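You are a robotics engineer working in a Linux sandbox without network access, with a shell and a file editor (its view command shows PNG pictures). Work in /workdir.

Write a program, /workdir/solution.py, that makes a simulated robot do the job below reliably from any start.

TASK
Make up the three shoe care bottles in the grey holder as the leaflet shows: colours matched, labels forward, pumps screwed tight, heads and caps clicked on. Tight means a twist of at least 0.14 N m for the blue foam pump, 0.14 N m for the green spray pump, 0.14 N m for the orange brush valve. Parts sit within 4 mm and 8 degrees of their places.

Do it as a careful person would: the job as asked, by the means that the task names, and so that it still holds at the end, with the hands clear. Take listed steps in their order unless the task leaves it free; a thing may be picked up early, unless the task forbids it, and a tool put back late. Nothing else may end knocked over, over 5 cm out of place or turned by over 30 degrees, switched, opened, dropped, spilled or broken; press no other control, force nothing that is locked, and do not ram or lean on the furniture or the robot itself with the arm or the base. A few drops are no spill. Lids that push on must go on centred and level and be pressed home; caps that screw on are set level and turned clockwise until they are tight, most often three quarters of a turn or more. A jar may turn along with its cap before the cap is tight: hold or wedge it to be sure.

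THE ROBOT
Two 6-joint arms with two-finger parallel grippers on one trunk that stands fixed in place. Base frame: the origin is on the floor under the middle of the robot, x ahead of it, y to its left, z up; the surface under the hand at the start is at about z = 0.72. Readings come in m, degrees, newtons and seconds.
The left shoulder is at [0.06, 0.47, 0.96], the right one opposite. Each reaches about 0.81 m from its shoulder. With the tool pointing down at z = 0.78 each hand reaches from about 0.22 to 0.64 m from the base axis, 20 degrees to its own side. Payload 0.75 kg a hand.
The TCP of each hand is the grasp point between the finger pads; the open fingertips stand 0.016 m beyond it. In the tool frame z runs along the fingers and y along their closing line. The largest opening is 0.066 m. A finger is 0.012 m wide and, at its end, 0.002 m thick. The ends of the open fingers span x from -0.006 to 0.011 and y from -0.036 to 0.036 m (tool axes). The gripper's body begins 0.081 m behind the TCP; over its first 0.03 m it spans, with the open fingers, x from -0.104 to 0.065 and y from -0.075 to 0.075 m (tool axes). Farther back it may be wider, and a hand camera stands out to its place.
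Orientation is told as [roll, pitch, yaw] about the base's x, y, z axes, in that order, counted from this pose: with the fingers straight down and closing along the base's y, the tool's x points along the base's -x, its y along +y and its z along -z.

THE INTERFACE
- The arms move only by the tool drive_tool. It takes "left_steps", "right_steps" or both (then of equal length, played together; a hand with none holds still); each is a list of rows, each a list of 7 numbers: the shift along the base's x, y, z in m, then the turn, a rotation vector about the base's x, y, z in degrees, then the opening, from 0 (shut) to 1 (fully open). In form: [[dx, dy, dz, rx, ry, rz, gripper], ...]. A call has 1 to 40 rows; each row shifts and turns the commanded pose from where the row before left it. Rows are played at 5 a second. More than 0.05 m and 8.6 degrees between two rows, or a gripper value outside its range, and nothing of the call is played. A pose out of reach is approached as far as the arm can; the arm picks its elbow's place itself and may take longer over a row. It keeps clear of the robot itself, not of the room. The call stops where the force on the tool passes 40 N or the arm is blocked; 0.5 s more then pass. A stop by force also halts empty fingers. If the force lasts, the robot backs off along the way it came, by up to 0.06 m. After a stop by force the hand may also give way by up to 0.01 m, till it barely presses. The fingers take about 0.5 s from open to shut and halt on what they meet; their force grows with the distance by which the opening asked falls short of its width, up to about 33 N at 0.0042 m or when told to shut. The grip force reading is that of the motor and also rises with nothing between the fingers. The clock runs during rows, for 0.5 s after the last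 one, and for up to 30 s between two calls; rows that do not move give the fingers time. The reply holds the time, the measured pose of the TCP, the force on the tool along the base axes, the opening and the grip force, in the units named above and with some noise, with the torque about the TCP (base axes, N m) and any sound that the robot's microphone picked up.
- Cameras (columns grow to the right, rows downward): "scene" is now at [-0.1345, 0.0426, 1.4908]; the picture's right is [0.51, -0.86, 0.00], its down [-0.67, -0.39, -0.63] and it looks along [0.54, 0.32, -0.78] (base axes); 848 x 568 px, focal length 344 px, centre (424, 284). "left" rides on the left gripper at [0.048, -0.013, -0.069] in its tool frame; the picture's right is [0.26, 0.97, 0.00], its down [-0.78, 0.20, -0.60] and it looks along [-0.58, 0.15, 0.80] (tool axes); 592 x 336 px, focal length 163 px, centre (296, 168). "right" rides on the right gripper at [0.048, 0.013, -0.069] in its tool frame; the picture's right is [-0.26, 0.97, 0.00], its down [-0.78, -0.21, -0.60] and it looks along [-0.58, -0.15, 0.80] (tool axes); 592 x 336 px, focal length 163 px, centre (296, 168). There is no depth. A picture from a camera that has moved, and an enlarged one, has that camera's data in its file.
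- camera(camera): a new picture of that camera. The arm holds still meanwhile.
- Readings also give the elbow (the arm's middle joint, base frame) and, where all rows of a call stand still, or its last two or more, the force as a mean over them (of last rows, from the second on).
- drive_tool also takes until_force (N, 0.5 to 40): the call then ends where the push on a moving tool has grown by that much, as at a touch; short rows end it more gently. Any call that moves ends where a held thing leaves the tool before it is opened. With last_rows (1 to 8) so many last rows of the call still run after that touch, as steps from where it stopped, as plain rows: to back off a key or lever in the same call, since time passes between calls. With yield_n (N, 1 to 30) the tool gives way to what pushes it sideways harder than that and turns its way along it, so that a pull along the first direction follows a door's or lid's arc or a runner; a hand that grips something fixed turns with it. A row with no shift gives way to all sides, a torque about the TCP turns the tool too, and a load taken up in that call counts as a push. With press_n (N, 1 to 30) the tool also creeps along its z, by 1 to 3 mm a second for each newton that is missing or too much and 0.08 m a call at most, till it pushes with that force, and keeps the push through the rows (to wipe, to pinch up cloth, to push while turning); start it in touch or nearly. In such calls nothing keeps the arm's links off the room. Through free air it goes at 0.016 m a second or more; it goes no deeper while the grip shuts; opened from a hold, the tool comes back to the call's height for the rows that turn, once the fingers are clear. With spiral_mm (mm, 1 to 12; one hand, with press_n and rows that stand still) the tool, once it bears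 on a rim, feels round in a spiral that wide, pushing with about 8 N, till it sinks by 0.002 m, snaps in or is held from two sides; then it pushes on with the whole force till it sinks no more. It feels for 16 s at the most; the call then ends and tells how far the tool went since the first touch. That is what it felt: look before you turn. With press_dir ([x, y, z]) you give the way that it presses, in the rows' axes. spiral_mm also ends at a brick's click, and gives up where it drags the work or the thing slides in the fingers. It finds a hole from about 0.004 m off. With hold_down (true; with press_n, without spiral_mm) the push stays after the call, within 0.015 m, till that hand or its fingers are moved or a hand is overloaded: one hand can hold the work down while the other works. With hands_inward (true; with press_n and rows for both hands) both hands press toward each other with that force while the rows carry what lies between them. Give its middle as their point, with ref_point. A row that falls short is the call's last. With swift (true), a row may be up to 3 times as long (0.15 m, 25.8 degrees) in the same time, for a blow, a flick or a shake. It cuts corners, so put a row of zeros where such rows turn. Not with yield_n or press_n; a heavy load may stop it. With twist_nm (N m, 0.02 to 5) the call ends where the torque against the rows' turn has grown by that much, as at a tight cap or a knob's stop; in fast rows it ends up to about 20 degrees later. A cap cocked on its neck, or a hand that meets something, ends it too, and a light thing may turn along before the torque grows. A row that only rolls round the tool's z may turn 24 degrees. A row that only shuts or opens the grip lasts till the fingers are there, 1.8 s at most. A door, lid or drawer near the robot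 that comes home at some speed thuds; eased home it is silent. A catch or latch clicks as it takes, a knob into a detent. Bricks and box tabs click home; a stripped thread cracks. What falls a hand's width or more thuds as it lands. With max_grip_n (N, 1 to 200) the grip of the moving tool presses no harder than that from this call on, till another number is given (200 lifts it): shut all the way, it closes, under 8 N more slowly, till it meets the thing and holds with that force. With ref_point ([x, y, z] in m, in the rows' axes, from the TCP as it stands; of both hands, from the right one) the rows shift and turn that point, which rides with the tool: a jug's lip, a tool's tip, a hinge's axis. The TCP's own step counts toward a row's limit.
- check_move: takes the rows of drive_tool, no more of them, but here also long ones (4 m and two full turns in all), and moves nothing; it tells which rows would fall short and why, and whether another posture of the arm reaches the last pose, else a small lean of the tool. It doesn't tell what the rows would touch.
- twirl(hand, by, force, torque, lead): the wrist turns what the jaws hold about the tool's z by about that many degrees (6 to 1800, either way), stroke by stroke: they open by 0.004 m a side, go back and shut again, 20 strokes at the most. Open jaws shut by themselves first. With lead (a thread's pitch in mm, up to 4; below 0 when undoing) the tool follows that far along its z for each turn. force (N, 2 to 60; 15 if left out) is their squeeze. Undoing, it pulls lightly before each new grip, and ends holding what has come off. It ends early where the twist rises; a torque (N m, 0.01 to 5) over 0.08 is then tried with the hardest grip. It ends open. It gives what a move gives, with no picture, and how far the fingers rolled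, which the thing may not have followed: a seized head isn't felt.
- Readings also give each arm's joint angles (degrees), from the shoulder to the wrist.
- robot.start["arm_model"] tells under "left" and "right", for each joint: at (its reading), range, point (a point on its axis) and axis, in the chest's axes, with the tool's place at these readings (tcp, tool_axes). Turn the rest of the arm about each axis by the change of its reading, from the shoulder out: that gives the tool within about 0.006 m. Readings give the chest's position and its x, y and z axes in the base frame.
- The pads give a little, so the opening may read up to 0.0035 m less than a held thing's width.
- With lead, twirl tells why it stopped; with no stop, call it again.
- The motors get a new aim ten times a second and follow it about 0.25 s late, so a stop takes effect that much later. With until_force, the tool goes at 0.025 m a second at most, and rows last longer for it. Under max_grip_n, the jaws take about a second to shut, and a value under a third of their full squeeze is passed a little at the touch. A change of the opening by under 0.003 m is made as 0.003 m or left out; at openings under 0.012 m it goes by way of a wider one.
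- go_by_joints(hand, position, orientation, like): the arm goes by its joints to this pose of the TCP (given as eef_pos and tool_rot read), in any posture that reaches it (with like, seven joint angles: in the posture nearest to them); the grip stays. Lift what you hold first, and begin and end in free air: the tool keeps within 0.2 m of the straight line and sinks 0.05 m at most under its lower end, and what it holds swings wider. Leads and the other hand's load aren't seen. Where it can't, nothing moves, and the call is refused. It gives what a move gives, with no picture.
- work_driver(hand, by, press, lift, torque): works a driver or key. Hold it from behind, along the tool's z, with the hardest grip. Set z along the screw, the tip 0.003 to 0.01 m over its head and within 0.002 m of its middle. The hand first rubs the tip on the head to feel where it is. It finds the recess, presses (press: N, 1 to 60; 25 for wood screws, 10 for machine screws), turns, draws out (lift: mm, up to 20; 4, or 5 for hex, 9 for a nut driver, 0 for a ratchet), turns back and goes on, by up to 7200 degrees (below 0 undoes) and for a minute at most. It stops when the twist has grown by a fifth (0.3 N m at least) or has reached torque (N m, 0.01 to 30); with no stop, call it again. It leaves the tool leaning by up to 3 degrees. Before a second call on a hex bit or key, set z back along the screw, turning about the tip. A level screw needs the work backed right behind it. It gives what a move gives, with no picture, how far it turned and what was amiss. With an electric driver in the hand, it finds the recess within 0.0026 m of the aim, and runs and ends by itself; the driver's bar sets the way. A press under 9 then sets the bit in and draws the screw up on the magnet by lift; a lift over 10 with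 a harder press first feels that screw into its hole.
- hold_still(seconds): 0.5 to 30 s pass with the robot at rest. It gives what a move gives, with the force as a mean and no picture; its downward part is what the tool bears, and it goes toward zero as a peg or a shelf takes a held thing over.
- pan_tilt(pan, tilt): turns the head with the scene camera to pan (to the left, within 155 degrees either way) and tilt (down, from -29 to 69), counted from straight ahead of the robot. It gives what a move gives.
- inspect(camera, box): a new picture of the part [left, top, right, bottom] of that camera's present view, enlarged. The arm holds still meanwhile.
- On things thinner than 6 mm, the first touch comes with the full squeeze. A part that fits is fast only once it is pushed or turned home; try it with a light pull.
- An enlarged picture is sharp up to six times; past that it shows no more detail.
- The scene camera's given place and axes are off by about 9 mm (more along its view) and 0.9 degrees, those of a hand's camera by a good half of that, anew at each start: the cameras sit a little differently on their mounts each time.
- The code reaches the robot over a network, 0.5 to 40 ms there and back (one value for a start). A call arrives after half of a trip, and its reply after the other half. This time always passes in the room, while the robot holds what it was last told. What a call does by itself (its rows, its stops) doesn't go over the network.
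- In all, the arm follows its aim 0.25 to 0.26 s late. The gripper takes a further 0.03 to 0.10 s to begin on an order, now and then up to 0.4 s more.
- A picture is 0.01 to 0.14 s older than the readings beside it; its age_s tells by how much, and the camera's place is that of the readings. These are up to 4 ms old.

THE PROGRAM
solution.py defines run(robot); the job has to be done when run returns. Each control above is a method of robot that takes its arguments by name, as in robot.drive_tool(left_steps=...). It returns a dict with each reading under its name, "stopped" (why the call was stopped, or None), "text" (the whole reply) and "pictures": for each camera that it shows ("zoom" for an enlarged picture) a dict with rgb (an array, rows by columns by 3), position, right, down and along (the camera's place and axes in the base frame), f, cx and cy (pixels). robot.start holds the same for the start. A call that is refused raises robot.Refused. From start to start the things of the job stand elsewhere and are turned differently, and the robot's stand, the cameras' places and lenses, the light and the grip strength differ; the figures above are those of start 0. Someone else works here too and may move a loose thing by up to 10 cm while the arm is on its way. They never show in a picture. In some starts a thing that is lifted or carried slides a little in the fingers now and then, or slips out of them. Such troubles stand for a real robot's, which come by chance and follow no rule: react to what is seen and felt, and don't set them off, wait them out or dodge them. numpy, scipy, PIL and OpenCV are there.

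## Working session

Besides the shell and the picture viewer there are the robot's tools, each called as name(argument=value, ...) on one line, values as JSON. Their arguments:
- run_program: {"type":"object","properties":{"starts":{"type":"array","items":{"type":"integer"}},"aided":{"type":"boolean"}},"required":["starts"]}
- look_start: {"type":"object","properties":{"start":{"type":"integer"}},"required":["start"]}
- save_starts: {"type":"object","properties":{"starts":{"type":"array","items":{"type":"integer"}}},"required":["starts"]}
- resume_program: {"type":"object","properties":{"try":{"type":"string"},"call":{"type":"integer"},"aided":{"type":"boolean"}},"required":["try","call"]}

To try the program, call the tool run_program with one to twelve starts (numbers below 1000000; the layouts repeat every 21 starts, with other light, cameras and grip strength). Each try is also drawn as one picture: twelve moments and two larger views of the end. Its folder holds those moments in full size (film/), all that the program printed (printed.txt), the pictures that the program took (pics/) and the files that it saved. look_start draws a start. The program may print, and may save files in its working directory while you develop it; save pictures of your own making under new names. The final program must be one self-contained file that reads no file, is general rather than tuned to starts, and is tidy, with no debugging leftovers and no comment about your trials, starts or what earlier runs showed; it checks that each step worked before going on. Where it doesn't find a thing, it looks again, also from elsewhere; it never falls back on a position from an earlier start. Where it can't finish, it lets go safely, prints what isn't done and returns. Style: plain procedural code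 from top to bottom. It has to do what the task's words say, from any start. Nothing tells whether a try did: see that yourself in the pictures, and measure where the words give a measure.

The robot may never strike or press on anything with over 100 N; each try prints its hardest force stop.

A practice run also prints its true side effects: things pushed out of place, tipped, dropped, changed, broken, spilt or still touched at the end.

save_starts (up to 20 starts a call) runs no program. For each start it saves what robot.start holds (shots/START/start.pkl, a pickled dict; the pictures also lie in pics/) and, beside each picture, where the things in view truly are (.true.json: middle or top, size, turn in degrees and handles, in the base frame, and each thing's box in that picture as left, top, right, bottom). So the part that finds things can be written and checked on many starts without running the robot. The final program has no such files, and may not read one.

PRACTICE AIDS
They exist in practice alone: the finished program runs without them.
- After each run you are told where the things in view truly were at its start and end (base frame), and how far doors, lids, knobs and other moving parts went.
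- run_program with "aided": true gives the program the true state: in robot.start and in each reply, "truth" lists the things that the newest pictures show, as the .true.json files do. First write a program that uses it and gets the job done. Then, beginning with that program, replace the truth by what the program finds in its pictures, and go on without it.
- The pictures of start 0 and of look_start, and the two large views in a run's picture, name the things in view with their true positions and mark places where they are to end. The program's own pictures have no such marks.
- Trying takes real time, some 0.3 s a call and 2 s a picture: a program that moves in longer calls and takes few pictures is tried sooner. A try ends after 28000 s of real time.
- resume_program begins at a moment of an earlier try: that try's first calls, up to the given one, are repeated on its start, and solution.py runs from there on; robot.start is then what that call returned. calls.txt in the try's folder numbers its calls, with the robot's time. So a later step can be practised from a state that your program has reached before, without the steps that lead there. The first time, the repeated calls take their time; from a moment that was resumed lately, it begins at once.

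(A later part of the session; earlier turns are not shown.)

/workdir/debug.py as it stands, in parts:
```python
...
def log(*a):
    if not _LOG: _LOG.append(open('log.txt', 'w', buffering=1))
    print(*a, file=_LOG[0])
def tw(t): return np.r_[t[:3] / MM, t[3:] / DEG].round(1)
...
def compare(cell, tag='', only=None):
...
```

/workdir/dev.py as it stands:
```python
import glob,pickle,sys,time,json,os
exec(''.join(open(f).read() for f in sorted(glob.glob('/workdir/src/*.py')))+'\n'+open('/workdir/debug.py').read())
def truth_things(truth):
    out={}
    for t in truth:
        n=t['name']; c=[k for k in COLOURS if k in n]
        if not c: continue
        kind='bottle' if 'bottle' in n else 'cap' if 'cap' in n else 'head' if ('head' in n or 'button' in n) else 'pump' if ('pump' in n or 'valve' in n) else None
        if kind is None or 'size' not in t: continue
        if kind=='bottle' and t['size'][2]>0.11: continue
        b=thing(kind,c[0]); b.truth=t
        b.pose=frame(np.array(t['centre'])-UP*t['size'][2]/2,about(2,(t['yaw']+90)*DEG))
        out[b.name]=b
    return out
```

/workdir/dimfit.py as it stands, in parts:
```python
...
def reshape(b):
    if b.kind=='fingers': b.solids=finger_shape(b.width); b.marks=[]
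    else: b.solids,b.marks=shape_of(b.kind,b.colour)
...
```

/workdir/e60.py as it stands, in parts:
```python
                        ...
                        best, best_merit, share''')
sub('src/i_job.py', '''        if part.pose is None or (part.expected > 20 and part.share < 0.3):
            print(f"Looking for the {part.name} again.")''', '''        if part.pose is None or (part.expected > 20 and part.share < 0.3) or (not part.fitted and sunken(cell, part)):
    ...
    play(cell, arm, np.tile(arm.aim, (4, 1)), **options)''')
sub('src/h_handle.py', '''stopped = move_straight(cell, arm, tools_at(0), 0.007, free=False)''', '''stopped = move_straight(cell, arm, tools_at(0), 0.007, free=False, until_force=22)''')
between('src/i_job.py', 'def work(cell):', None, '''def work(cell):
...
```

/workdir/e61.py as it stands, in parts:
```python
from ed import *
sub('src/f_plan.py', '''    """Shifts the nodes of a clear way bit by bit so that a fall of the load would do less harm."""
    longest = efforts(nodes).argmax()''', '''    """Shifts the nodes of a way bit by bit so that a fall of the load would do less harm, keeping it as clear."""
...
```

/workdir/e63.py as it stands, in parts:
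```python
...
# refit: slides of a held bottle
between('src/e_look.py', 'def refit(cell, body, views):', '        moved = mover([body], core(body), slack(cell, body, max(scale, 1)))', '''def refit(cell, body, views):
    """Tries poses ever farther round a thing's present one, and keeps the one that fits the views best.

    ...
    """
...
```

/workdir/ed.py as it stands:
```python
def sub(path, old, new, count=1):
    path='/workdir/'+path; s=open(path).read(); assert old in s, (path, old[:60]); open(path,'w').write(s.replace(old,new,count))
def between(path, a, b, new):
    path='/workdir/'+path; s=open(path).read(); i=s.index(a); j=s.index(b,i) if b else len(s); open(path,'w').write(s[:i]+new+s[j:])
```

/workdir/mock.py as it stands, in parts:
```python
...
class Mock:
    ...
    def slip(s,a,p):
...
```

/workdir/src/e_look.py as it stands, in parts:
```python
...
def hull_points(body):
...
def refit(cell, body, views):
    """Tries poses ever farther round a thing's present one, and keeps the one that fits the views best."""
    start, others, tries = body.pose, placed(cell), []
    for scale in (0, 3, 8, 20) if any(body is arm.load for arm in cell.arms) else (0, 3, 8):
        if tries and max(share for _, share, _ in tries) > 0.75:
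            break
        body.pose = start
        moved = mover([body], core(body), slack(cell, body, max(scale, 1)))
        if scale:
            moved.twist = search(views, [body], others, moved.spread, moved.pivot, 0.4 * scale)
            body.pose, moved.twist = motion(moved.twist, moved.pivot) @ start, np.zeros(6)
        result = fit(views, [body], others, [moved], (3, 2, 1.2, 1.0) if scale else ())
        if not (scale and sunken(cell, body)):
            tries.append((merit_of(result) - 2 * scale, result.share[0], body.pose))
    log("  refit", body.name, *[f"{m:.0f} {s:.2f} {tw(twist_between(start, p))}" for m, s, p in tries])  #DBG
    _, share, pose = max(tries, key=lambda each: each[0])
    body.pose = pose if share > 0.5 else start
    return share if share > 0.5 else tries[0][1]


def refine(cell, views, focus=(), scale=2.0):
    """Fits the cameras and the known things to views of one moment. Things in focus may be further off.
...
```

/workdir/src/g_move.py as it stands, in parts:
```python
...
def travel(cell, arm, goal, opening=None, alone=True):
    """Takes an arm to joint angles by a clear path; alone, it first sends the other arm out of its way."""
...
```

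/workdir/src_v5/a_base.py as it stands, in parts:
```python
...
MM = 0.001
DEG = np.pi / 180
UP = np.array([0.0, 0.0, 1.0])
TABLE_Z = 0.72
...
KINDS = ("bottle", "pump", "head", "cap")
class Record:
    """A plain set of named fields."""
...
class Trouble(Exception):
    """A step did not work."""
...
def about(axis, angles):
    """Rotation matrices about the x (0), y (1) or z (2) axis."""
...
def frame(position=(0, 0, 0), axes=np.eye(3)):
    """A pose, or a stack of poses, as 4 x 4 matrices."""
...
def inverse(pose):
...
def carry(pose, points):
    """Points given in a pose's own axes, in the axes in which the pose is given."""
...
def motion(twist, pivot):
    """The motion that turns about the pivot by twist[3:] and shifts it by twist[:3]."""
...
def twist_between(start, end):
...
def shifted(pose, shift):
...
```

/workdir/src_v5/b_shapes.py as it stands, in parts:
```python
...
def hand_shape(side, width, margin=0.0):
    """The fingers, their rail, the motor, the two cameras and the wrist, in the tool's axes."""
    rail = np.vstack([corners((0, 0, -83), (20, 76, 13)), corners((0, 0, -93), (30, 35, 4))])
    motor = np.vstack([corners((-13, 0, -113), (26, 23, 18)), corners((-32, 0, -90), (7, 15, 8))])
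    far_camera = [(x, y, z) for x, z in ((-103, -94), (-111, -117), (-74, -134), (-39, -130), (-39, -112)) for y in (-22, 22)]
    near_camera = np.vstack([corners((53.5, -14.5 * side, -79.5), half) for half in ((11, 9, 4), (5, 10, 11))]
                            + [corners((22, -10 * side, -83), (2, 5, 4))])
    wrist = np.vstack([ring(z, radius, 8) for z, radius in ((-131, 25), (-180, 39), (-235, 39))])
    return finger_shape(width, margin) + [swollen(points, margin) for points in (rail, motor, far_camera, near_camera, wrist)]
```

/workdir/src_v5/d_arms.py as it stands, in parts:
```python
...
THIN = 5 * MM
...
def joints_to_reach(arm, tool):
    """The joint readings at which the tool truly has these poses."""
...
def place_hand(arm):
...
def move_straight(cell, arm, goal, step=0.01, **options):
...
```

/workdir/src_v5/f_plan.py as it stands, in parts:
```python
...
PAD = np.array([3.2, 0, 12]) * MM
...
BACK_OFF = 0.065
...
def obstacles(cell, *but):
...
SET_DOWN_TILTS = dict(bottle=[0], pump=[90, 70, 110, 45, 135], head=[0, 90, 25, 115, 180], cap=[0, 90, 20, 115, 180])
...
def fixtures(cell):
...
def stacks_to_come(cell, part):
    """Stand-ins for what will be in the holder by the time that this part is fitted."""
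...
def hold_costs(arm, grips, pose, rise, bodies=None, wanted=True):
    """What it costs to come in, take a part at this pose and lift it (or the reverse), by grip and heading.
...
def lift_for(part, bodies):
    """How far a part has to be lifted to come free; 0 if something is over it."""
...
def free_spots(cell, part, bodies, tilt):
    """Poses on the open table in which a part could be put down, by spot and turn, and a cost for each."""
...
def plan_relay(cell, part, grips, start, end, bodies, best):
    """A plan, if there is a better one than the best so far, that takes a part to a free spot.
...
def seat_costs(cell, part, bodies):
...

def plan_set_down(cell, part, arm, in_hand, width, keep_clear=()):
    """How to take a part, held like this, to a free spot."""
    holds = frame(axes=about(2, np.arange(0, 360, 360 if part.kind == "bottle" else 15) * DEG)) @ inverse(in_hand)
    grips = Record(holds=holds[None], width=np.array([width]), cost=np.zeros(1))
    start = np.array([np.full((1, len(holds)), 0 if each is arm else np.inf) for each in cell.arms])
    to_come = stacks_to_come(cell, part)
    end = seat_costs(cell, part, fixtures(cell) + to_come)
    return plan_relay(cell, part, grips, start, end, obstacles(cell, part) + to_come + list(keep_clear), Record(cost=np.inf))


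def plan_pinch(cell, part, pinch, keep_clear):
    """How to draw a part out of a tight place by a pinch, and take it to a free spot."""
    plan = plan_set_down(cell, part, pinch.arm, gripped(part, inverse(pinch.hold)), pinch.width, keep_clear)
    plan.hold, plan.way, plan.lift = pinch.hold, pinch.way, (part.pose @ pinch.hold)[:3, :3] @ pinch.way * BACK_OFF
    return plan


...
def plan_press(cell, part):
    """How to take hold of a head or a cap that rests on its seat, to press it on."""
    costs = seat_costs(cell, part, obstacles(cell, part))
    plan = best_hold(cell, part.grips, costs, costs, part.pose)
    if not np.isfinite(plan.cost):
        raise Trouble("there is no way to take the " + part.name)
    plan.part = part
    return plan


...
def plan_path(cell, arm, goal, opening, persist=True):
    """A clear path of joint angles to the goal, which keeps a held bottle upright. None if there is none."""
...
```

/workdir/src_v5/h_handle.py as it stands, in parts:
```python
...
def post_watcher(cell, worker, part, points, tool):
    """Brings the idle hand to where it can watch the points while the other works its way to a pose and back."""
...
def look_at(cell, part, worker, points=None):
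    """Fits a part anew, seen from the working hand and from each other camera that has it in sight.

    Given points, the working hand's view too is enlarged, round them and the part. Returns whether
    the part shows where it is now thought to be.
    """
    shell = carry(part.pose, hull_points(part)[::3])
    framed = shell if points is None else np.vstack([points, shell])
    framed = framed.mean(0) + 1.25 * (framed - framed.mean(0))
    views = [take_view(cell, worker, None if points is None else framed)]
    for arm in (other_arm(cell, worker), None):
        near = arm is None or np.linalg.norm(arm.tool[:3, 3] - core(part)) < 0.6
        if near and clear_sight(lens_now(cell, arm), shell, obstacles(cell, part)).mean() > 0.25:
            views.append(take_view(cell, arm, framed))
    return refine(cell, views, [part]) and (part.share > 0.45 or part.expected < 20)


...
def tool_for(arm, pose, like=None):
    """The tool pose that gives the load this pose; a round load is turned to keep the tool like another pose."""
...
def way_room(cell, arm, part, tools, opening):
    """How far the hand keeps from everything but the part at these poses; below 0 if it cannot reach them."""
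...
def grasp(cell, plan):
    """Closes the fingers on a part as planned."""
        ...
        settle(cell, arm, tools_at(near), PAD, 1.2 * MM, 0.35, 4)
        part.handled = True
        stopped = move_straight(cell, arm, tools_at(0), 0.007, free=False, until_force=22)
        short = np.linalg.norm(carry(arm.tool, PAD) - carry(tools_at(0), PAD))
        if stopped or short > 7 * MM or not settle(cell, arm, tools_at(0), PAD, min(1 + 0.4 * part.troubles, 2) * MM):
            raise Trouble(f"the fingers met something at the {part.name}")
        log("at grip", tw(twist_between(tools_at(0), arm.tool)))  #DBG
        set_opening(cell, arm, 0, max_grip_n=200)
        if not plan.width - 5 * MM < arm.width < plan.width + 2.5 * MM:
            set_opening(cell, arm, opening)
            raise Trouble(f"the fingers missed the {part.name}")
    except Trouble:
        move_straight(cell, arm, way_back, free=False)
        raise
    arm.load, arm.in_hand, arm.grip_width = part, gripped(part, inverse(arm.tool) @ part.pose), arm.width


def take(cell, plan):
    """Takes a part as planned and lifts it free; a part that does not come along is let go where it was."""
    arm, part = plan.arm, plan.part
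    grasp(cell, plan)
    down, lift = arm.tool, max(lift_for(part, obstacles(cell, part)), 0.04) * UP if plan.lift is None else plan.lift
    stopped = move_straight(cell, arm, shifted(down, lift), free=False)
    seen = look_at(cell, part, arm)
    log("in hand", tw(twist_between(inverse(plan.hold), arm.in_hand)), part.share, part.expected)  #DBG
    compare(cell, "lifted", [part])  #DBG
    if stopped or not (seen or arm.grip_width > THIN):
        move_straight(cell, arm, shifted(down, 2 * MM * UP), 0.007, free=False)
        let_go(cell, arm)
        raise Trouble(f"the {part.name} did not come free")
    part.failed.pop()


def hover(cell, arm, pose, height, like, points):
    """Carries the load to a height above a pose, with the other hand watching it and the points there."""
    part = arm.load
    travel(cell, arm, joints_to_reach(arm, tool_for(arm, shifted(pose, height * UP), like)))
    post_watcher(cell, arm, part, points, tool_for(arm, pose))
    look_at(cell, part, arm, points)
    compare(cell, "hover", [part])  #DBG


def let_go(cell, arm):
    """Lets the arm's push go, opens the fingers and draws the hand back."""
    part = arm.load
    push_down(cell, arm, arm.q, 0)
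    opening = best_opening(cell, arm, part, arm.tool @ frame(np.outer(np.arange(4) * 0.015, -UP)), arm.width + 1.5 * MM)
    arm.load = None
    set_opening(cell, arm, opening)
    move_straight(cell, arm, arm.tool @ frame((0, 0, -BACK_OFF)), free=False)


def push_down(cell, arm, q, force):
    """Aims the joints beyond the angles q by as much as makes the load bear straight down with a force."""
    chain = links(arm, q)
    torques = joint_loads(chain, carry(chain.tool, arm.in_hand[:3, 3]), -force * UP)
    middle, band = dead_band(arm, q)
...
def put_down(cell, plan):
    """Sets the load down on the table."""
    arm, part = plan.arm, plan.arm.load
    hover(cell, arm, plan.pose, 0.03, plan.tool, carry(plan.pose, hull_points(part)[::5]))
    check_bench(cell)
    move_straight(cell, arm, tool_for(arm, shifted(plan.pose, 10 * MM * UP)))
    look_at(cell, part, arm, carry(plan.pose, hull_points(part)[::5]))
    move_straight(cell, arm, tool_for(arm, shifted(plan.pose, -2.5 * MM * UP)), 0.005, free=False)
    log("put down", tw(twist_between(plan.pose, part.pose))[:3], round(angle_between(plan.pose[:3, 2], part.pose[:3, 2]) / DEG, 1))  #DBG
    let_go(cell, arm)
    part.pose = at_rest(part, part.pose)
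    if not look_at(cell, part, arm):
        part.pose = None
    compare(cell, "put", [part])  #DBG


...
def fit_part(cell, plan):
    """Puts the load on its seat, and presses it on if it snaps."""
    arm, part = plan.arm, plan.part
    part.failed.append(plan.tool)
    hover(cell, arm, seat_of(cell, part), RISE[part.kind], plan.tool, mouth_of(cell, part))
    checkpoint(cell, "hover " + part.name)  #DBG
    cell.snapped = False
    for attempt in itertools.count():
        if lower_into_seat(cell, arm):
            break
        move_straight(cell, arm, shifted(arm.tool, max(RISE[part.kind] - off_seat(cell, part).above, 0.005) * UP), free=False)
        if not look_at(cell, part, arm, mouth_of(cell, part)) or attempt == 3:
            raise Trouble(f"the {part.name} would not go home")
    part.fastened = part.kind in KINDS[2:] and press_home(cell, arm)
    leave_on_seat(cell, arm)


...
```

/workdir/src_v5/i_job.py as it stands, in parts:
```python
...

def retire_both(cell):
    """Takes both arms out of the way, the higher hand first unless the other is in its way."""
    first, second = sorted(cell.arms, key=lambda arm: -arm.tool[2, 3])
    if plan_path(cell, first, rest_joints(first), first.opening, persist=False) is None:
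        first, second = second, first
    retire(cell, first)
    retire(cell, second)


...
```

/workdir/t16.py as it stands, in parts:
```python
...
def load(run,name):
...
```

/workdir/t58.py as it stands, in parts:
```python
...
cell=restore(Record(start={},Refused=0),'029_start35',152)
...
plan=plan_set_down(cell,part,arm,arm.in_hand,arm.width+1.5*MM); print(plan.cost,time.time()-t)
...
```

```bash
cd /workdir; export OMP_NUM_THREADS=1; cat >> e63.py <<'EOF'
sub('src/e_look.py', 'motion(moved.twist, moved.pivot) @ start, np.zeros(6)', 'motion(moved.twist, moved.pivot) @ body.pose, np.zeros(6)')
sub('src/h_handle.py', '''    return refine(cell, views, [part]) and (part.share > 0.45 or part.expected < 20)
''', '''    fits = refine(cell, views, [part])
    if not fits and part is worker.load and part.kind in KINDS[:2] and len(views) > 1 and refit(cell, part, views) > 0.5:
        worker.in_hand = inverse(worker.tool) @ part.pose
        fits = refine(cell, views, [part])
    return fits and (part.share > 0.45 or part.expected < 20)
''')
between('src/h_handle.py', 'def take(cell, plan):', 'def let_go(cell, arm):', '''def take(cell, plan):
    """Takes a part as planned and lifts it free. One that stays behind, or a bottle that slides, is let go where it was."""
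    arm, part = plan.arm, plan.part
    grasp(cell, plan)
    down, held = arm.tool, arm.in_hand
    lift = max(lift_for(part, obstacles(cell, part)), 0.04) * UP if plan.lift is None else plan.lift
    stopped = move_straight(cell, arm, shifted(down, lift), free=False)
    seen = look_at(cell, part, arm)
    if part.kind in KINDS[:2] and not (seen and part.share > (0.75 if part.kind == "bottle" else 0.45)):
        post_watcher(cell, arm, part, carry(part.pose, hull_points(part)[::5]), down)
        seen = look_at(cell, part, arm)
    log("in hand", tw(twist_between(inverse(plan.hold), arm.in_hand)), part.share, part.expected)  #DBG
    compare(cell, "lifted", [part])  #DBG
    slide = (down @ (held - arm.in_hand))[2, 3] if part.kind == "bottle" else 0
    if stopped or slide > 8 * MM or (not seen and (part.kind == "bottle" or arm.grip_width < THIN)):
        move_straight(cell, arm, shifted(down, max(slide, 2 * MM) * UP), 0.007, free=False)
        let_go(cell, arm)
        raise Trouble(f"the {part.name} did not come up with the hand")
    part.failed.pop()


def checked_tool(cell, arm, pose, like=None):
    """The tool pose that gives the load this pose, if the hand has room there and on its way back."""
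    tool = tool_for(arm, pose, like)
    if way_room(cell, arm, arm.load, tool @ frame(np.outer((0, 0.03, BACK_OFF), -UP)), arm.width) < -1.5 * MM:
        raise Trouble(f"the {arm.load.name} cannot be set there as it is held")
    return tool


def hover(cell, arm, pose, height, like, points):
    """Carries the load to a height above a pose, with the other hand watching it and the points there."""
    part = arm.load
    travel(cell, arm, joints_to_reach(arm, shifted(checked_tool(cell, arm, pose, like), height * UP)))
    post_watcher(cell, arm, part, points, tool_for(arm, pose))
    look_at(cell, part, arm, points)
    compare(cell, "hover", [part])  #DBG


''')
sub('src/h_handle.py', '''    move_straight(cell, arm, tool_for(arm, shifted(plan.pose, 10 * MM * UP)))
''', '''    move_straight(cell, arm, shifted(checked_tool(cell, arm, plan.pose), 10 * MM * UP))
''')
sub('src/h_handle.py', '''    move_straight(cell, arm, tool_for(arm, shifted(plan.pose, -2.5 * MM * UP)), 0.005, free=False)
''', '''    move_straight(cell, arm, shifted(checked_tool(cell, arm, plan.pose), -2.5 * MM * UP), 0.005, free=False)
''')
sub('src/h_handle.py', 'or attempt == 3:', 'or attempt == 5:')
sub('src/h_handle.py', 'if not plan.width - 5 * MM < arm.width <', 'if not plan.width - (7 if part.kind == "cap" else 5) * MM < arm.width <')
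sub('src/b_shapes.py', '((-131, 25), (-180, 39), (-235, 39))', '((-131, 25), (-178, 45), (-240, 45))')
between('src/f_plan.py', 'def plan_set_down(', 'def plan_pinch(', '''def holds_like(part, in_hand):
    """The holds that are the same to a part as the one in which it is held."""
    return frame(axes=about(2, np.arange(0, 360, 360 if part.kind == "bottle" else 15) * DEG)) @ inverse(in_hand)


def plan_set_down(cell, part, arm, in_hand, width, keep_clear=()):
    """How to take a part, held like this, to a free spot."""
    holds = holds_like(part, in_hand)
    grips = Record(holds=holds[None], width=np.array([width]), cost=np.zeros(1))
    start = np.array([np.full((1, len(holds)), 0 if each is arm else np.inf) for each in cell.arms])
    to_come = stacks_to_come(cell, part)
    end = seat_costs(cell, part, fixtures(cell) + to_come)
    return plan_relay(cell, part, grips, start, end, obstacles(cell, part) + to_come + list(keep_clear), Record(cost=np.inf))


def plan_any_spot(cell, arm):
    """How to take the load to any free spot that the hand can reach, however hard it may be to take from there."""
    part, bodies = arm.load, obstacles(cell, arm.load)
    for tilt in SET_DOWN_TILTS[part.kind]:
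        poses, costs = (each.reshape(-1, *each.shape[2:]) for each in free_spots(cell, part, bodies, tilt))
        order = np.argsort(costs)[:np.isfinite(costs).sum()]
        for some in np.split(order, np.arange(150, len(order), 150)) if len(order) else []:
            tools = poses[some, None] @ holds_like(part, arm.in_hand)
            totals = hold_costs(arm, Record(holds=tools, width=np.full(len(some), arm.width), cost=costs[some]), frame(), 0.03, bodies)
            spot, hold = np.unravel_index(totals.argmin(), totals.shape)
            if np.isfinite(totals[spot, hold]):
                return Record(arm=arm, pose=poses[some[spot]], tool=tools[spot, hold])
    raise Trouble(f"there is no place for the {part.name}")


''')
between('src/i_job.py', '    if not np.isfinite(plan.cost):\n        raise Trouble(f"there is no place', 'def retire_both', '''    put_down(cell, plan if np.isfinite(plan.cost) else plan_any_spot(cell, arm))


''')
EOF
python3 e63.py; cat >> t58.py <<'EOF'
t=time.time(); p=plan_any_spot(cell,arm); print(p.pose,p.tool,time.time()-t)
print(checked_tool(cell,arm,p.pose,p.tool))
print(plan_path(cell,arm,joints_to_reach(arm,shifted(p.tool,0.03*UP)),arm.width) is not None)
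EOF
python3 t58.py | tail -18; cat t9.py
```

```text
[0.37 0.13 0.72] [[1.69]]
[0.45 0.28 0.72] [[2.88]]
[0.47 0.29 0.72] [[1.94]]
[0.5 0.04 0.72] [[2.43]]
[0.5 0.09 0.72] [[2.41]]
5
[[0.87 -0.5 0 0.47]
 [0.5 0.87 0 0.29]
 [0 0 1 0.72]
 [0 0 0 1]] [[0.03 -0.51 0.86 0.46]
 [0.04 0.86 0.51 0.28]
 [-1 0.02 0.05 0.81]
 [0 0 0 1]] 0.08153009414672852
[[0.03 -0.51 0.86 0.46]
 [0.04 0.86 0.51 0.28]
 [-1 0.02 0.05 0.81]
 [0 0 0 1]]
True
from dev import *
LY=pickle.load(open('/workdir/layouts.pkl','rb'))
start=pickle.load(open('/workdir/shots/0/start.pkl','rb'))
def make(s):
    H,ps=LY[s]
    cell=make_cell(Record(start=start,Refused=Exception))
    cell.holder.pose=frame(H); cell.rack.pose=frame(H+(-.073,-.225,0)); cell.bench=bench(cell.holder)+[cell.deck]
    for p in cell.parts: p.pose=ps[p.name].copy()
    for a in cell.arms: a.q=rest_joints(a); place_hand(a)
    return cell
def lean_of(T): return round(np.arccos(-T[2,2])/DEG)
if __name__=='__main__':
  import dev; dev._LOG.append(sys.stdout)
  for s in map(int,sys.argv[1:]):
    cell=make(s); t=time.time(); out=[]; tmax=0
    for n in range(40):
        if all(p.fitted for p in cell.parts): break
        t1=time.time()
        e,plan=next_move(cell)
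        if not plan: out.append('TROUBLE '+e.name); break
        tmax=max(tmax,time.time()-t1); p=plan.part
        out.append('%s%s%s:%s%d/%d%s(%.1f)'%(short(p),'' if plan.final else '~','' if plan.lift is None else 'P',plan.arm.name[0],lean_of(p.pose@plan.hold),lean_of(plan.tool),'' if p.kind!='pump' or plan.width>.03 else 'w%d'%(plan.width*1000),plan.cost))
        p.pose=plan.pose; p.fitted=plan.final
    print(s,len(out),' '.join(out),'%.0fs max %.0f'%(time.time()-t,tmax),flush=True)
```

```bash
cd /workdir; export OMP_NUM_THREADS=1; (python3 t9.py 0 2 6 7 10 11 12 1 3 4 5 8 9 13 14 15 16 17 18 19 > t9.out 2>&1 &); cat mock.py
```

```text
"""Offline stand-in for the robot: my own kinematics, servo and a painter's renderer. Only for catching bugs."""
from dev import *
import copy
LY=pickle.load(open('/workdir/layouts.pkl','rb'))
START=pickle.load(open('/workdir/shots/0/start.pkl','rb'))
RGB=dict(blue=(45,85,175),green=(45,130,55),orange=(225,120,45),white=(240,240,235),dark=(45,45,48),light=(245,245,245))
PALE=dict(blue=(140,175,225),green=(135,195,140),orange=(240,180,125))
class Mock:
    class Refused(Exception): pass
    def __init__(s,lay,seed=0):
        s.r=r=np.random.default_rng(seed); H,ps=LY[lay]; s.t=0
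        s.holder=thing('holder',pose=frame(H)); s.rack=thing('rack',pose=frame(H+(-.073,-.225,0))); s.bench=bench(s.holder)
        s.parts=[thing(k,c,ps[f'{c} {k}'].copy()) for k in ('bottle','pump','head','cap') for c in COLOURS]
        for p in s.parts: p.skin=skin(p.solids,4*MM); p.screw=0; p.on=False
        s.arms=[make_arm(START,'left',1),make_arm(START,'right',-1)]
        for a in s.arms:
            a.state=r.normal(size=30)*CALIBRATION_SIGMA*.6; a.state[BASE]=0; a.state[LOCAL]=0
            a.q=joints_for(a,read_tool(START,a.name)); a.cmd=links(a,a.aim+r.normal(size=6)*.2*DEG).tool; a.width=FULL_OPENING; a.grip=0; a.skin=hand_skin(a.side); a.tz=0; place_hand(a)
        s.err=motion(r.normal(size=6)*np.r_[[5*MM]*3,[.5*DEG]*3],np.array([-.13,.04,1.49])); s.lens=lens_of(START['pictures']['scene']); s.hits={}
        s.start={**s.reply(),'pictures':START['pictures']}
    def reply(s,stopped=None,text=''):
        d=dict(time=s.t,stopped=stopped,text=text,pictures={},heard=text)
        for a in s.arms:
            T=links(a,a.q).tool; y,p,r=Rotation.from_matrix(T[:3,:3]@np.diag([-1,1,-1.])).as_euler('ZYX',degrees=True)
            d.update({a.name+'_eef_pos':T[:3,3].round(4),a.name+'_tool_rot':np.round([r,p,y],1),a.name+'_width':a.width,a.name+'_grasp_force':a.grip,a.name+'_ft_force':np.zeros(3),a.name+'_wrist_torque':np.array([0,0,a.tz])})
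        return d
    def pan_tilt(s,pan,tilt):
        s.lens.pose=frame(s.lens.pose[:3,3],about(2,pan*DEG)@about(1,tilt*DEG)@np.array([[0,0,1.],[-1,0,0],[0,-1,0]])); return s.reply()
    def hold_still(s,seconds): s.t+=seconds; return s.reply()
    def camera(s,camera): return s.inspect(camera,None)
    def inspect(s,camera,box):
        a=next((a for a in s.arms if a.name==camera),None); L=a.lens if a else s.lens
        read=links(a,a.q).tool@a.mount if a else L.pose; true=a.tool@true_mount(a) if a else s.err@L.pose
        k=L.size[0]/(box[2]-box[0]) if box else 1; c=((L.centre+.5)-(box[:2] if box else 0))*k
        v=Record(pose=true,f=L.f*k,centre=c-.5,size=L.size); im=np.full((L.size[1],L.size[0],3),(185,180,168),np.uint8); todo=[]
        for b in [s.holder,s.rack]+s.parts+s.bench[4:8]+[thing('hand',pose=x.tool,solids=finger_shape(x.width) if x is a else hand_shape(x.side,x.width)) for x in s.arms]:
            for p in b.solids:
                col=(PALE if b.kind=='cap' else RGB).get(p.tone,RGB['dark'] if b.kind=='hand' else (70,70,70) if b.kind=='holder' else (200,200,197) if b.kind=='rack' else (225,225,222))
                if b.kind=='holder' and p.tone: col=(95,95,97)
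                P=carry(b.pose,p.points); items=[(P,col)]
                if p is b.solids[-1 if b.kind=='bottle' else 0]: items+=[(carry(b.pose,m.points),RGB[m.tone]) for m in b.marks[::-1] if (carry(inverse(b.pose),true[:3,3])-m.points.mean(0))@m.normal>0]
                if b.kind=='bottle' and p is b.solids[0] and carry(inverse(b.pose),true[:3,3])[0]<-.021: items+=[(carry(b.pose,panel(-21,-17,17,z0,z1,'').points),RGB['white']) for z0,z1 in((10,38),(64,76))]
                todo.append((np.linalg.norm(P.mean(0)-true[:3,3])+.2*(b.kind=='holder')*(P[:,2].max()<.73)+.03*(b.kind=='holder'),items))
        for _,items in sorted(todo,key=lambda t:-t[0]):
            for P,col in items:
                px,d=project(v,P); px=px[d>.012]
                if len(px)>2: cv2.fillConvexPoly(im,cv2.convexHull((np.clip(px,-3e4,3e4)*16).round().astype(np.int32)),col,cv2.LINE_AA,4)
        pic=dict(rgb=im,position=read[:3,3],right=read[:3,0],down=read[:3,1],along=read[:3,2],f=v.f,cx=c[0],cy=c[1]); s.t+=.1
        return dict(pictures={'zoom' if box else camera:pic},text='',stopped=None)
    def seat(s,p):
        par=s.holder if p.kind=='bottle' else next(b for b in s.parts if b.colour==p.colour and b.kind==PARENT[p.kind])
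        return par.pose@frame((0,.075*(1-COLOURS.index(p.colour))*(p.kind=='bottle'),SEAT_HEIGHT[p.kind]))
    def drive_tool(s,left_steps=None,right_steps=None,**o):
        a=s.arms[left_steps is None]; rows=np.array(left_steps or right_steps); text=''; stopped=None
        assert len(rows)<=40 and np.linalg.norm(rows[:,:3],axis=1).max()<=.05 and np.linalg.norm(rows[:,3:6],axis=1).max()<=8.6 and 0<=rows[:,6].min() and rows[:,6].max()<=1
        a.cmd=shifted(a.cmd,s.r.normal(size=3)*.15*MM); noise=s.r.normal(size=3)*.6*MM
        for row in rows:
            s.t+=.2; a.cmd=frame(a.cmd[:3,3]+row[:3],turn(row[3:6]*DEG)@a.cmd[:3,:3]); aim=joints_for(a,shifted(a.cmd,noise)); mid,band=dead_band(a,a.q)
            q0=a.q; q1=np.clip(a.q,aim+a.q-mid-band,aim+a.q-mid+band); p=a.load; T0=a.tool
            for f in np.linspace(0,1,9)[1:] if p else [1]:
                last=a.q; z0=p and p.pose[2,3]; a.q=q0+f*(q1-q0); place_hand(a)
                if p and p.pose[2,3]<z0-1e-5 and p.pose[2,3]<.93:
                    rel=(inverse(s.seat(p))@p.pose)[:3,3]; over=np.hypot(*rel[:2])<.004 or p.on; rest=0 if p.on else dict(bottle=0,pump=6,head=6,cap=1.4)[p.kind]*MM
                    if over and p.kind in('head','cap') and not p.on and rel[2]<rest and true_tool(a,q0)[2,3]-true_tool(a,q1)[2,3]>4.5*MM: p.on=True; text='snap'; rest=0
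                    if carry(p.pose,hull_points(p))[:,2].min()<TABLE_Z-3e-4 or (over and rel[2]<rest-3e-4) or (p.on and p.kind!='bottle' and np.hypot(*rel[:2])>.002): a.q=last; place_hand(a); break
            w=row[6]*FULL_OPENING; a.tz=0; g=getattr(a,'turning',None)
            if g is not None:
                g.screw-=twist_between(T0,a.tool)[5]/DEG
                if g.screw>=714.3:
                    g.screw=715; a.tz=.3; g.on=True
                    if 'twist_nm' in o: stopped='the torque grew'; a.cmd=links(a,dead_band(a,a.q)[0]).tool; break
                g.pose=s.seat(g)@frame((0,0,6*MM*(1-g.screw/715)))
                if w>a.width+1e-3: a.turning=None
                else: continue
            if p and s.slip(a,p): stopped='left the tool'; a.cmd=links(a,dead_band(a,a.q)[0]).tool; break
            if p and w>a.width+1e-3:
                a.load=None; a.grip=0; rel=(inverse(s.seat(p))@p.pose)
                if np.hypot(*rel[:2,3])<.004 and rel[2,3]<.02: p.pose=s.seat(p)@frame((0,0,6*MM*(p.kind=='pump'))); p.on=p.on or p.kind=='bottle'; p.rests=True
                else: p.pose=at_rest(p,p.pose)
            if a.load is None:
                if w<a.width:
                    for b in sorted(s.parts,key=lambda b:('cap','head','pump','bottle').index(b.kind)):
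                        P=carry(inverse(a.tool)@b.pose,b.skin); P=P[(np.abs(P[:,0]-.0032)<.006)&(P[:,2]<.0165)&(P[:,2]>0)&(np.abs(P[:,1])<a.width/2+.001)]
                        if len(P) and np.ptp(P[:,1])>w:
                            w=np.ptp(P[:,1])
                            if b.kind=='pump' and getattr(b,'rests',0): a.turning=b; break
                            a.load=b; a.grip=33; a.in_hand=gripped(b,inverse(a.tool)@b.pose); place_hand(a); break
                a.width=w
            for b in [s.holder,s.rack]+s.parts+s.bench:
                if b is not a.load and b is not getattr(a,'turning',None) and np.linalg.norm(b.pose[:3,3]-a.tool[:3,3])<.6:
                    c=hand_clearance(a,a.tool[None],a.width,[b],0,0)[0]
                    if c<-.5*MM: s.hits[b.name]=min(s.hits.get(b.name,0),float(round(c/MM,1))); log('MOCK hit',b.name,round(c/MM,1),a.name,a.width)
            s.nudge(a)
        s.t+=.5; return s.reply(stopped,text)
    def slip(s,a,p):
        if 'slip' not in sys.argv or p.pose[2,3]<.76 or s.r.uniform()>.004: return False
        if s.r.uniform()<.6: a.in_hand=motion(np.r_[s.r.normal(size=3)*(3,0,3)*MM,0,s.r.normal()*8*DEG,0],PAD)@a.in_hand; place_hand(a); log('MOCK slide',p.name); return False
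        for _ in range(200):
            old=p.pose; p.pose=frame(old[:3,3]+s.r.normal(size=3)*.04,about(2,s.r.uniform(0,7))@about(1,np.pi/2*(s.r.integers(3) if p.kind in('head','cap') else 1 if p.kind=='pump' else 0))); p.pose=at_rest(p,p.pose)
            if p.pose[0,3]>s.holder.pose[0,3]-.2 and clearance(carry(p.pose,p.skin)[None],[b for b in [s.holder,s.rack]+s.parts+s.bench if b is not p],floor=0)[0]>0: break
            p.pose=old
        a.load=None; a.width=0; log('MOCK drop',p.name,p.pose[:3,3],p.pose[:3,2]); return True
    def nudge(s,a):
        if 'nudge' not in sys.argv or a.load or s.r.uniform()>.02: return
        p=min(s.parts,key=lambda p:np.linalg.norm(core(p)-a.tool[:3,3]))
        if not .07<np.linalg.norm(core(p)-a.tool[:3,3])<.16 or getattr(p,'rests',0) or getattr(p,'moved',0) or not flat_on_table(p): return
        for _ in range(200):
            pose=motion(np.r_[s.r.uniform(-.07,.07,2),0,0,0,s.r.uniform(-1,1)],core(p))@p.pose
            if pose[0,3]>s.holder.pose[0,3]-.19 and clearance(carry(pose,p.skin)[None],[b for b in [s.holder,s.rack,hand_body(a,10)]+s.parts+s.bench if b is not p],floor=0)[0]>.01: p.pose=pose; p.moved=1; log('MOCK nudge',p.name); return
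if __name__=='__main__':
    os.makedirs('/workdir/v/m'+sys.argv[2],exist_ok=True); os.chdir('/workdir/v/m'+sys.argv[2])
    if sys.argv[1]!='-': exec(open('/workdir/'+sys.argv[1]).read())
    m=Mock(int(sys.argv[2])); t=time.time()
    try: run(m)
    finally: print('lay',sys.argv[2],'cpu %.0f'%(time.time()-t),'robot %.0f'%m.t,'hits',m.hits,'on',[short(p) for p in m.parts if p.on])
```

```bash
cd /workdir; export OMP_NUM_THREADS=1; python3 - <<'EOF'
from ed import *
sub('mock.py', "    def slip(s,a,p):\n", """    def slip(s,a,p):
        if 'big' in sys.argv and not getattr(p,'bigged',0) and p.kind in('bottle','pump') and carry(p.pose,hull_points(p))[:,2].min()>TABLE_Z+.029:
            p.bigged=1; log('MOCK big',p.name)
            if p.kind=='bottle': a.in_hand=inverse(a.tool)@shifted(p.pose,-dict(blue=28,green=13,orange=6)[p.colour]*MM*UP)
            else: a.in_hand=motion(np.r_[0,0,0,0,dict(blue=25,green=-25,orange=12)[p.colour]*DEG,0],PAD)@a.in_hand
            place_hand(a)
""")
EOF
timeout 560 python3 mock.py - 14 big; grep -n "MOCK\|TROUBLE\|PLAN\|in hand\|refit" v/m14/log.txt | cut -c1-250 | head -70; cat t9.out
```

```text
Setback: the blue bottle did not come up with the hand.
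Setback: there is less room round the green bottle than it seemed.
Setback: the green bottle did not come up with the hand.
Setback: the blue pump cannot be set there as it is held.
Looking for the green head.
Setback: not found: green head.
Looking for the green head.
Setback: not found: green head.
Looking for the green head.
Setback: not found: green head.
Looking for the green head.
Setback: not found: green head.
Looking for the green head.
Setback: not found: green head.
Looking for the green head.
Setback: not found: green head.
Looking for the green head.
Setback: not found: green head.
Not done: blue pump, green pump, orange pump, blue head, green head, orange head, blue cap, green cap, orange cap.
lay 14 cpu 236 robot 1701 hits {'blue pump': -2.7} on ['bB', 'gB', 'oB']
59:  refit green pump -37 0.22 [0 0 0 0 0 0] 23 0.72 [1.4 4.3 0.7 3.2 1.7 -1.5] 30 0.88 [-2.4 7.2 10.1 18.5 8.2 4.2]
60:  refit orange pump -44 0.18 [0 0 0 0 0 0] 61 0.97 [3.6 2 -3.8 0.6 4.3 -4.1]
64:  refit green pump -337 0.02 [0 0 0 0 0 0] 194 0.77 [-1.4 -5.9 -5 -12 -6.1 -0.1]
74:PLAN blue bottle left cost 0.4 final  w 42.0 lean 20 20 t 49.20000000000015
78:  refit green pump -42 0.14 [0 0 0 0 0 0] -19 0.39 [8.4 5 -4.5 -2.4 1.8 -12.1] 13 0.77 [7.9 -0.5 -9.7 -5.4 -2 -4.2]
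92:MOCK big blue bottle
96:  refit blue bottle -192 0.14 [0 0 0 0 0 0] -155 0.21 [-0.4 -0.1 -6.1 -0.3 0.5 -0.6] 185 0.93 [0.2 0.2 -27.7 0 -0 -0.9]
97:in hand [9.4 -0.2 26.4 0.4 0.4 0.9] 0.9276595744680851 270.0
104:TROUBLE the blue bottle did not come up with the hand 
109:PLAN green bottle left cost 3.9 final  w 42.0 lean 50 50 t 76.70000000000046
120:TROUBLE there is less room round the green bottle than it seemed 
125:PLAN orange bottle left cost 4.2 relay  w 42.0 lean 10 10 t 97.70000000000067
142:MOCK big orange bottle
146:in hand [0.9 0.1 6.1 -0 -0.5 0.1] 0.8672566371681416 113.0
171:PLAN orange bottle right cost 0.9 final  w 42.0 lean 40 40 t 145.70000000000005
189:in hand [-1 0.2 0.6 0 -0.4 0.2] 0.9467455621301775 169.0
230:PLAN blue bottle left cost 0.7 final  w 42.0 lean 49 50 t 205.19999999999717
250:in hand [-0.3 0.2 0.2 -0.3 -0 -0] 0.9741379310344828 232.0
290:PLAN green bottle left cost 3.9 relay  w 42.0 lean 10 10 t 266.8999999999942
305:MOCK big green bottle
309:  refit green bottle -83 0.29 [0 0 0 0 0 0] 155 0.96 [0.5 0.1 -12.4 0.1 -0.5 -0.2]
310:in hand [1.4 0.4 13.3 -0.4 -0.4 0.2] 0.96 197.0
317:TROUBLE the green bottle did not come up with the hand 
324:PLAN green bottle left cost 4.0 relay  w 42.0 lean 10 10 t 297.49999999999307
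344:in hand [-1.8 0 0.9 -0.1 -0.5 -0.1] 0.8790697674418605 215.0
371:PLAN green bottle left cost 1.2 final  w 42.0 lean 50 50 t 350.7999999999911
389:in hand [-0.2 0 3 -0.2 -0.2 -0.1] 0.9494949494949495 99.0
430:PLAN orange pump right cost 3.7 relay  w 35.2 lean 10 10 t 409.59999999998877
447:MOCK big orange pump
451:in hand [0.2 -0.1 -0.5 -0.2 3.9 -0.9] 0.9288702928870293 239.0
481:PLAN blue pump right cost 13.9 relay  w 4.4 lean 48 40 t 467.89999999998656
500:MOCK big blue pump
509:  refit blue pump -169 0.01 [0 0 0 0 0 0] -181 0.04 [6.3 3.5 5.2 -0.2 -1.6 1.3] 103 0.96 [3.9 5.4 10.8 2.1 21.3 -12.6]
511:in hand [-11.5 -0.3 -6.6 0.5 24.5 -0.2] 0.9621212121212122 132.0
512:TROUBLE the blue pump cannot be set there as it is held 
530:MOCK hit blue pump -0.7 right 0.026179575247081588
531:MOCK hit blue pump -0.7 right 0.026179575247081588
532:MOCK hit blue pump -0.7 right 0.026179575247081588
533:MOCK hit blue pump -0.7 right 0.026179575247081588
535:MOCK hit blue pump -1.8 right 0.026179575247081588
536:MOCK hit blue pump -2.7 right 0.026179575247081588
537:MOCK hit blue pump -2.3 right 0.026179575247081588
538:MOCK hit blue pump -2.2 right 0.026179575247081588
608:TROUBLE not found: green head 
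671:TROUBLE not found: green head 
734:TROUBLE not found: green head 
810:TROUBLE not found: green head 
872:TROUBLE not found: green head 
932:TROUBLE not found: green head 
1016:TROUBLE not found: green head 
PINCH blue head 1.5 2.2
0 15 bP~:l23/20(4.6) bB:l0/0(0.0) gB:l0/0(0.0) oB:l0/0(0.1) bP:l30/60(0.9) gP~:r36/20(6.6) gP:l20/70(1.3) oP:l20/70(2.7) bH~P:l20/20(3.1) bH:l0/0(0.5) gH:l0/0(0.6) oH:l20/20(1.0) bC:l40/40(1.1) gC:l10/10(0.2) oC:l10/10(0.2) 25s max 9
PINCH green head 6.4 None
2 16 bP~:l0/33w4(11.0) bB:l0/0(0.0) gB:l0/0(0.1) oB:l10/10(0.3) bP:l30/60(1.1) gP~:r36/20(8.1) gP:r40/50(1.5) oP:l30/60(1.7) bH:l0/0(0.5) gH~P:r42/39(5.2) gH:r50/50(2.1) oH:l10/10(0.8) bC~:r0/0(2.9) bC:l10/10(0.3) gC:l10/10(0.3) oC:l20/20(0.2) 23s max 8
PINCH green pump 5.9 None
PINCH orange pump 5.6 None
PINCH blue head 5.0 None
6 17 gP~P:r24/15w4(3.7) oP~P:l34/11w26(4.1) bB:l10/10(0.3) gB:l30/30(1.1) oB~:l10/10(3.3) oB:r30/30(0.7) bP:r36/70(5.3) gP:r40/50(1.1) oP:l40/50(1.3) bH~P:r24/24(4.7) bH:r50/50(2.1) gH~:r0/0(6.3) gH:r40/40(1.5) oH:r20/20(1.0) bC:l30/30(0.7) gC:r50/50(1.5) oC:r30/30(0.4) 31s max 10
PINCH blue pump 5.5 None
PINCH orange head 6.5 None
7 15 bP~P:l8/8w26(4.1) bB:l0/0(0.0) gB:l10/10(0.2) oB:l20/20(0.7) bP:l10/80(1.3) gP:r40/50(1.1) oP~:l48/25w12(9.1) oP:l30/60(1.0) bH:l30/30(1.5) gH:l10/10(1.1) oH~P:r17/10(3.6) oH:r20/20(1.0) bC:l0/0(0.2) gC:r40/40(0.7) oC:l20/20(0.4) 29s max 12
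PINCH blue cap 6.7 None
10 17 bB:l30/30(0.4) gB~:l10/10(4.0) gB:l50/50(1.4) oB~:l10/10(4.5) oB:r40/40(1.4) bP~:r33/30w4(12.0) bP:l25/70(1.5) gP:r36/70(4.5) oP:r15/90(3.6) bH~:r50/50(6.6) bH:l20/20(1.1) gH:l30/30(1.5) oH:l50/50(2.0) bC~P:r33/31(3.3) bC:l30/30(0.5) gC:r50/50(1.0) oC:r30/30(0.7) 19s max 4
PINCH green head 2.3 2.4
11 17 gP~:r27/30(8.9) bB:l10/10(0.2) gB:l30/30(1.9) oB~:l10/10(3.4) oB:r30/30(0.5) bP~:r20/20(5.2) bP:r30/60(1.6) gP:r20/70(1.4) oP~:r29/40(4.5) oP:r30/60(1.0) bH:l40/40(2.2) gH~P:r45/39(4.3) gH:r40/40(1.5) oH:l40/40(1.6) bC:l20/20(0.3) gC:l30/30(0.5) oC:r20/20(0.4) 40s max 9
PINCH blue pump 4.5 None
PINCH green cap 7.0 None
12 17 bP~P:l19/2w26(3.7) bB:l40/40(2.3) gB~:l0/0(3.7) gB:l30/30(0.8) oB~:l20/20(3.8) oB:r30/30(0.5) bP:l30/60(1.0) gP:l30/60(1.1) oP:r25/70(1.7) bH:l10/10(0.9) gH:r40/40(1.6) oH~:r0/0(4.7) oH:r20/20(1.0) bC:l20/20(0.3) gC~P:r52/52(3.7) gC:r40/40(0.7) oC:l40/40(0.7) 35s max 16
```

```bash
cd /workdir; sed -n 500,575p v/m14/log.txt | grep -v "err\|MOCK hit" | cut -c1-250
```

```text
MOCK big blue pump
  #329  487.8 r  9 [524.2 -139.8 786.3] w4.2 g 33 F [0 0 0] T [0 0 0]  
FIT 75 r[-0.2 -0.2 -0.2 -0 0 0]  Ho:21/37 bP:3/81 V r24/118
watch 932 [0.86 0 27 0.38] [0.27 -72 12 0.36] own -38
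  #331  494.4 l 30 [405.3 109.8 868] w66.0 g 0 F [0 0 0] T [0 0 0]  
FIT 76 l[0.6 -2.2 -0.6 -0.2 -0 -0.2] r[0 0 0 -0 -0 0]  Ho:138/186 bB:27/27 gB:41/43 oB:22/25 bP:2/21 gP:78/107 oH:19/19 oC:49/49 V l376/477
FIT 77 l[-0 0.1 -0.1 -0 0 -0.1] r[-0.2 -0.2 -0.2 -0 0 0]  Ho:76/92 oB:16/18 bP:2/174 V r22/117 l72/167 bP[-0 0.3 0.8 0 0 0]
  refit blue pump -169 0.01 [0 0 0 0 0 0] -181 0.04 [6.3 3.5 5.2 -0.2 -1.6 1.3] 103 0.96 [3.9 5.4 10.8 2.1 21.3 -12.6]
FIT 78 l[-0.1 0 -0.1 -0 0 -0.1] r[-0.4 -0.2 -0.2 0 -0 -0]  Ho:78/94 oB:16/18 bP:127/132 V r115/136 l106/108
in hand [-11.5 -0.3 -6.6 0.5 24.5 -0.2] 0.9621212121212122 132.0
TROUBLE the blue pump cannot be set there as it is held 
  #335  501.2 l 30 [274.5 512.2 1028.8] w66.0 g 0 F [0 0 0] T [0 0 0]  
  #336  509.7 r 46 [397.4 66.1 784.4] w4.2 g 33 F [0 0 0] T [0 0 0]  
  #337  511.4 r 46 [392.7 55.6 775.7] w4.2 g 33 F [0 0 0] T [0 0 0]  
watch 1161 [1.29 -47 28 0.27] [1.25 -71 20 0.32] own 44
  #338  517.7 l 29 [269 140.6 853] w66.0 g 0 F [0 0 0] T [0 0 0]  
FIT 79 l[0.8 -0.8 -0.8 -0.2 -0.3 0.2] r[0.2 0.2 0.2 0 -0 0]  Ho:85/105 bB:2/2 oB:22/26 bP:31/39 gP:1/4 oP:3/3 gH:27/27 oH:13/13 bC:70/70 oC:21/21 V l275/310
FIT 80 l[0.2 0 0.1 0.1 0.1 -0] r[0.3 -0.1 0.2 -0.1 -0.1 0.1]  Ho:31/32 bP:178/181 gP:121/137 gH:90/90 oH:93/93 bC:57/57 V r326/328 l244/262
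  #342  519.9 r  7 [392.9 55.8 756.1] w4.2 g 33 F [0 0 0] T [0 0 0]  
FIT 81 r[-0.1 -0.2 -0.1 0 0 -0]  Ho:5/5 bP:81/82 gP:30/30 gH:37/37 oH:14/14 bC:49/49 V r216/217
  #344  521.9 r  7 [393.6 55.8 745.5] w4.2 g 33 F [0 0 0] T [0 0 0]  
put down [-0 -0.1 0.2] 0.2
  #345  523.2 r  4 [394 55.7 745.6] w4.2 g 33 F [0 0 0] T [0 0 0]  
  #346  524.5 r  4 [393.9 55.6 745.6] w26.2 g 0 F [0 0 0] T [0 0 0]  
  #347  527.2 r 11 [369.7 2.5 772.5] w26.2 g 0 F [0 0 0] T [0 0 0]  
FIT 82 l[-0.7 -0.3 0.3 -0 0 0.1] r[0 0.3 -0.1 -0.1 -0 -0] s[0.4 0.3 -0.1 -0 0 -0] Ho:216/284 bB:14/14 gB:3/3 oB:4/4 bP:433/440 gP:360/399 gH:98/98 oH:101/101 bC:115/115 oC:20/20 V r305/310 l358/379 s701/789 bP[-0.6 -0.9 -0 0 -0 0.4]
  #351  533.8 l 29 [275 510.4 1030] w66.0 g 0 F [0 0 0] T [0 0 0]  
  #352  541.3 r 35 [253 -479.1 1016.1] w26.2 g 0 F [0 0 0] T [0 0 0]  
FIT 83 s[-0.1 0.1 0.4 -0 0 -0] Ho:516/735 R:368/368 bB:203/208 gB:120/132 oB:122/123 bP:199/199 gP:343/376 oP:241/242 bH:124/124 gH:30/30 oH:47/47 bC:152/152 gC:140/140 oC:140/140 V s91/95 s840/951 s584/584 s159/185 s736/852 s335/349
front label blue bottle 50.0 50.0
front label green bottle 40.0 40.0
front label orange bottle 40.0 40.0
  guess green head view 1 [366 27 729] [0 0 1] own 1.00 all 30/30
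  #359  550.4 l 48 [541.5 104.5 997.7] w66.0 g 0 F [0 0 0] T [0 0 0]  
  #360  552.5 l 48 [553.6 88.3 926.1] w66.0 g 0 F [0 0 0] T [0 0 0]  
FIT 84 l[-0.3 0.2 -0 0.3 0.2 0]  Ho:72/81 R:188/191 bB:34/34 gB:85/93 oB:118/125 bP:10/10 gP:133/144 oP:80/82 gC:39/39 oC:81/81 V l404/423 l436/457 oC[1 0.6 -0 0 0 0]
  #363  561.2 l 48 [236.6 508.1 1057] w66.0 g 0 F [0 0 0] T [0 0 0]  
  #364  563.3 l 48 [274 512.9 1029.2] w66.0 g 0 F [0 0 0] T [0 0 0]  
  #365  571.8 r 52 [413.6 -248.1 1043.1] w66.0 g 0 F [0 0 0] T [0 0 0]  
  #366  574.7 r 52 [462.9 -213.1 937.2] w66.0 g 0 F [0 0 0] T [0 0 0]  
FIT 85 r[0.9 1.7 -0.3 0.4 -0.4 -0]  Ho:43/61 R:232/244 bB:36/38 gB:40/47 oB:108/114 bP:29/31 gP:61/63 gC:123/123 oC:32/32 V r389/405 r315/348
  #369  582.6 r 36 [412.8 -20 911.7] w66.0 g 0 F [0 0 0] T [0 0 0]  
FIT 86 r[-1.9 -1.5 -1 -0.2 -0.3 -0]  Ho:330/354 R:110/120 oB:32/32 bP:213/215 gP:233/259 oH:20/21 bC:140/140 oC:101/101 V r517/538 r662/704 bC[1 -0.8 -0 0 -0 -0]
  #372  589.7 r 32 [502.1 -245.1 942.7] w66.0 g 0 F [0 0 0] T [0 0 0]  
FIT 87 r[0.1 1.2 -0.8 0.2 0.3 0]  Ho:7/9 R:136/144 oP:65/80 bH:73/73 gC:109/109 oC:31/31 V r197/205 r224/241
  #375  598.4 r 46 [239.7 -477.8 1026.2] w66.0 g 0 F [0 0 0] T [0 0 0]  
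  #376  600.1 r 46 [251.9 -481 1015] w66.0 g 0 F [0 0 0] T [0 0 0]  
  #377  608.6 l 53 [351.9 -99.4 1103.4] w66.0 g 0 F [0 0 0] T [0 0 0]  
  #378  611.7 l 53 [371.1 -163.9 919.5] w66.0 g 0 F [0 0 0] T [0 0 0]  
FIT 88 l[-0.2 1.5 -1 -0.1 -0.1 0]  Ho:22/23 R:229/238 bB:6/6 gB:53/64 oB:53/59 oP:145/147 bH:71/71 gC:107/107 oC:134/134 V l424/442 l396/407 oP[0.7 1 -0 -0 -0 0.9] gC[-0.8 0.4 0 0 0 0] oC[-0.9 -1.6 -0 0 -0 -0]
  #381  620.4 l 53 [180.5 500.5 1087.5] w66.0 g 0 F [0 0 0] T [0 0 0]  
```

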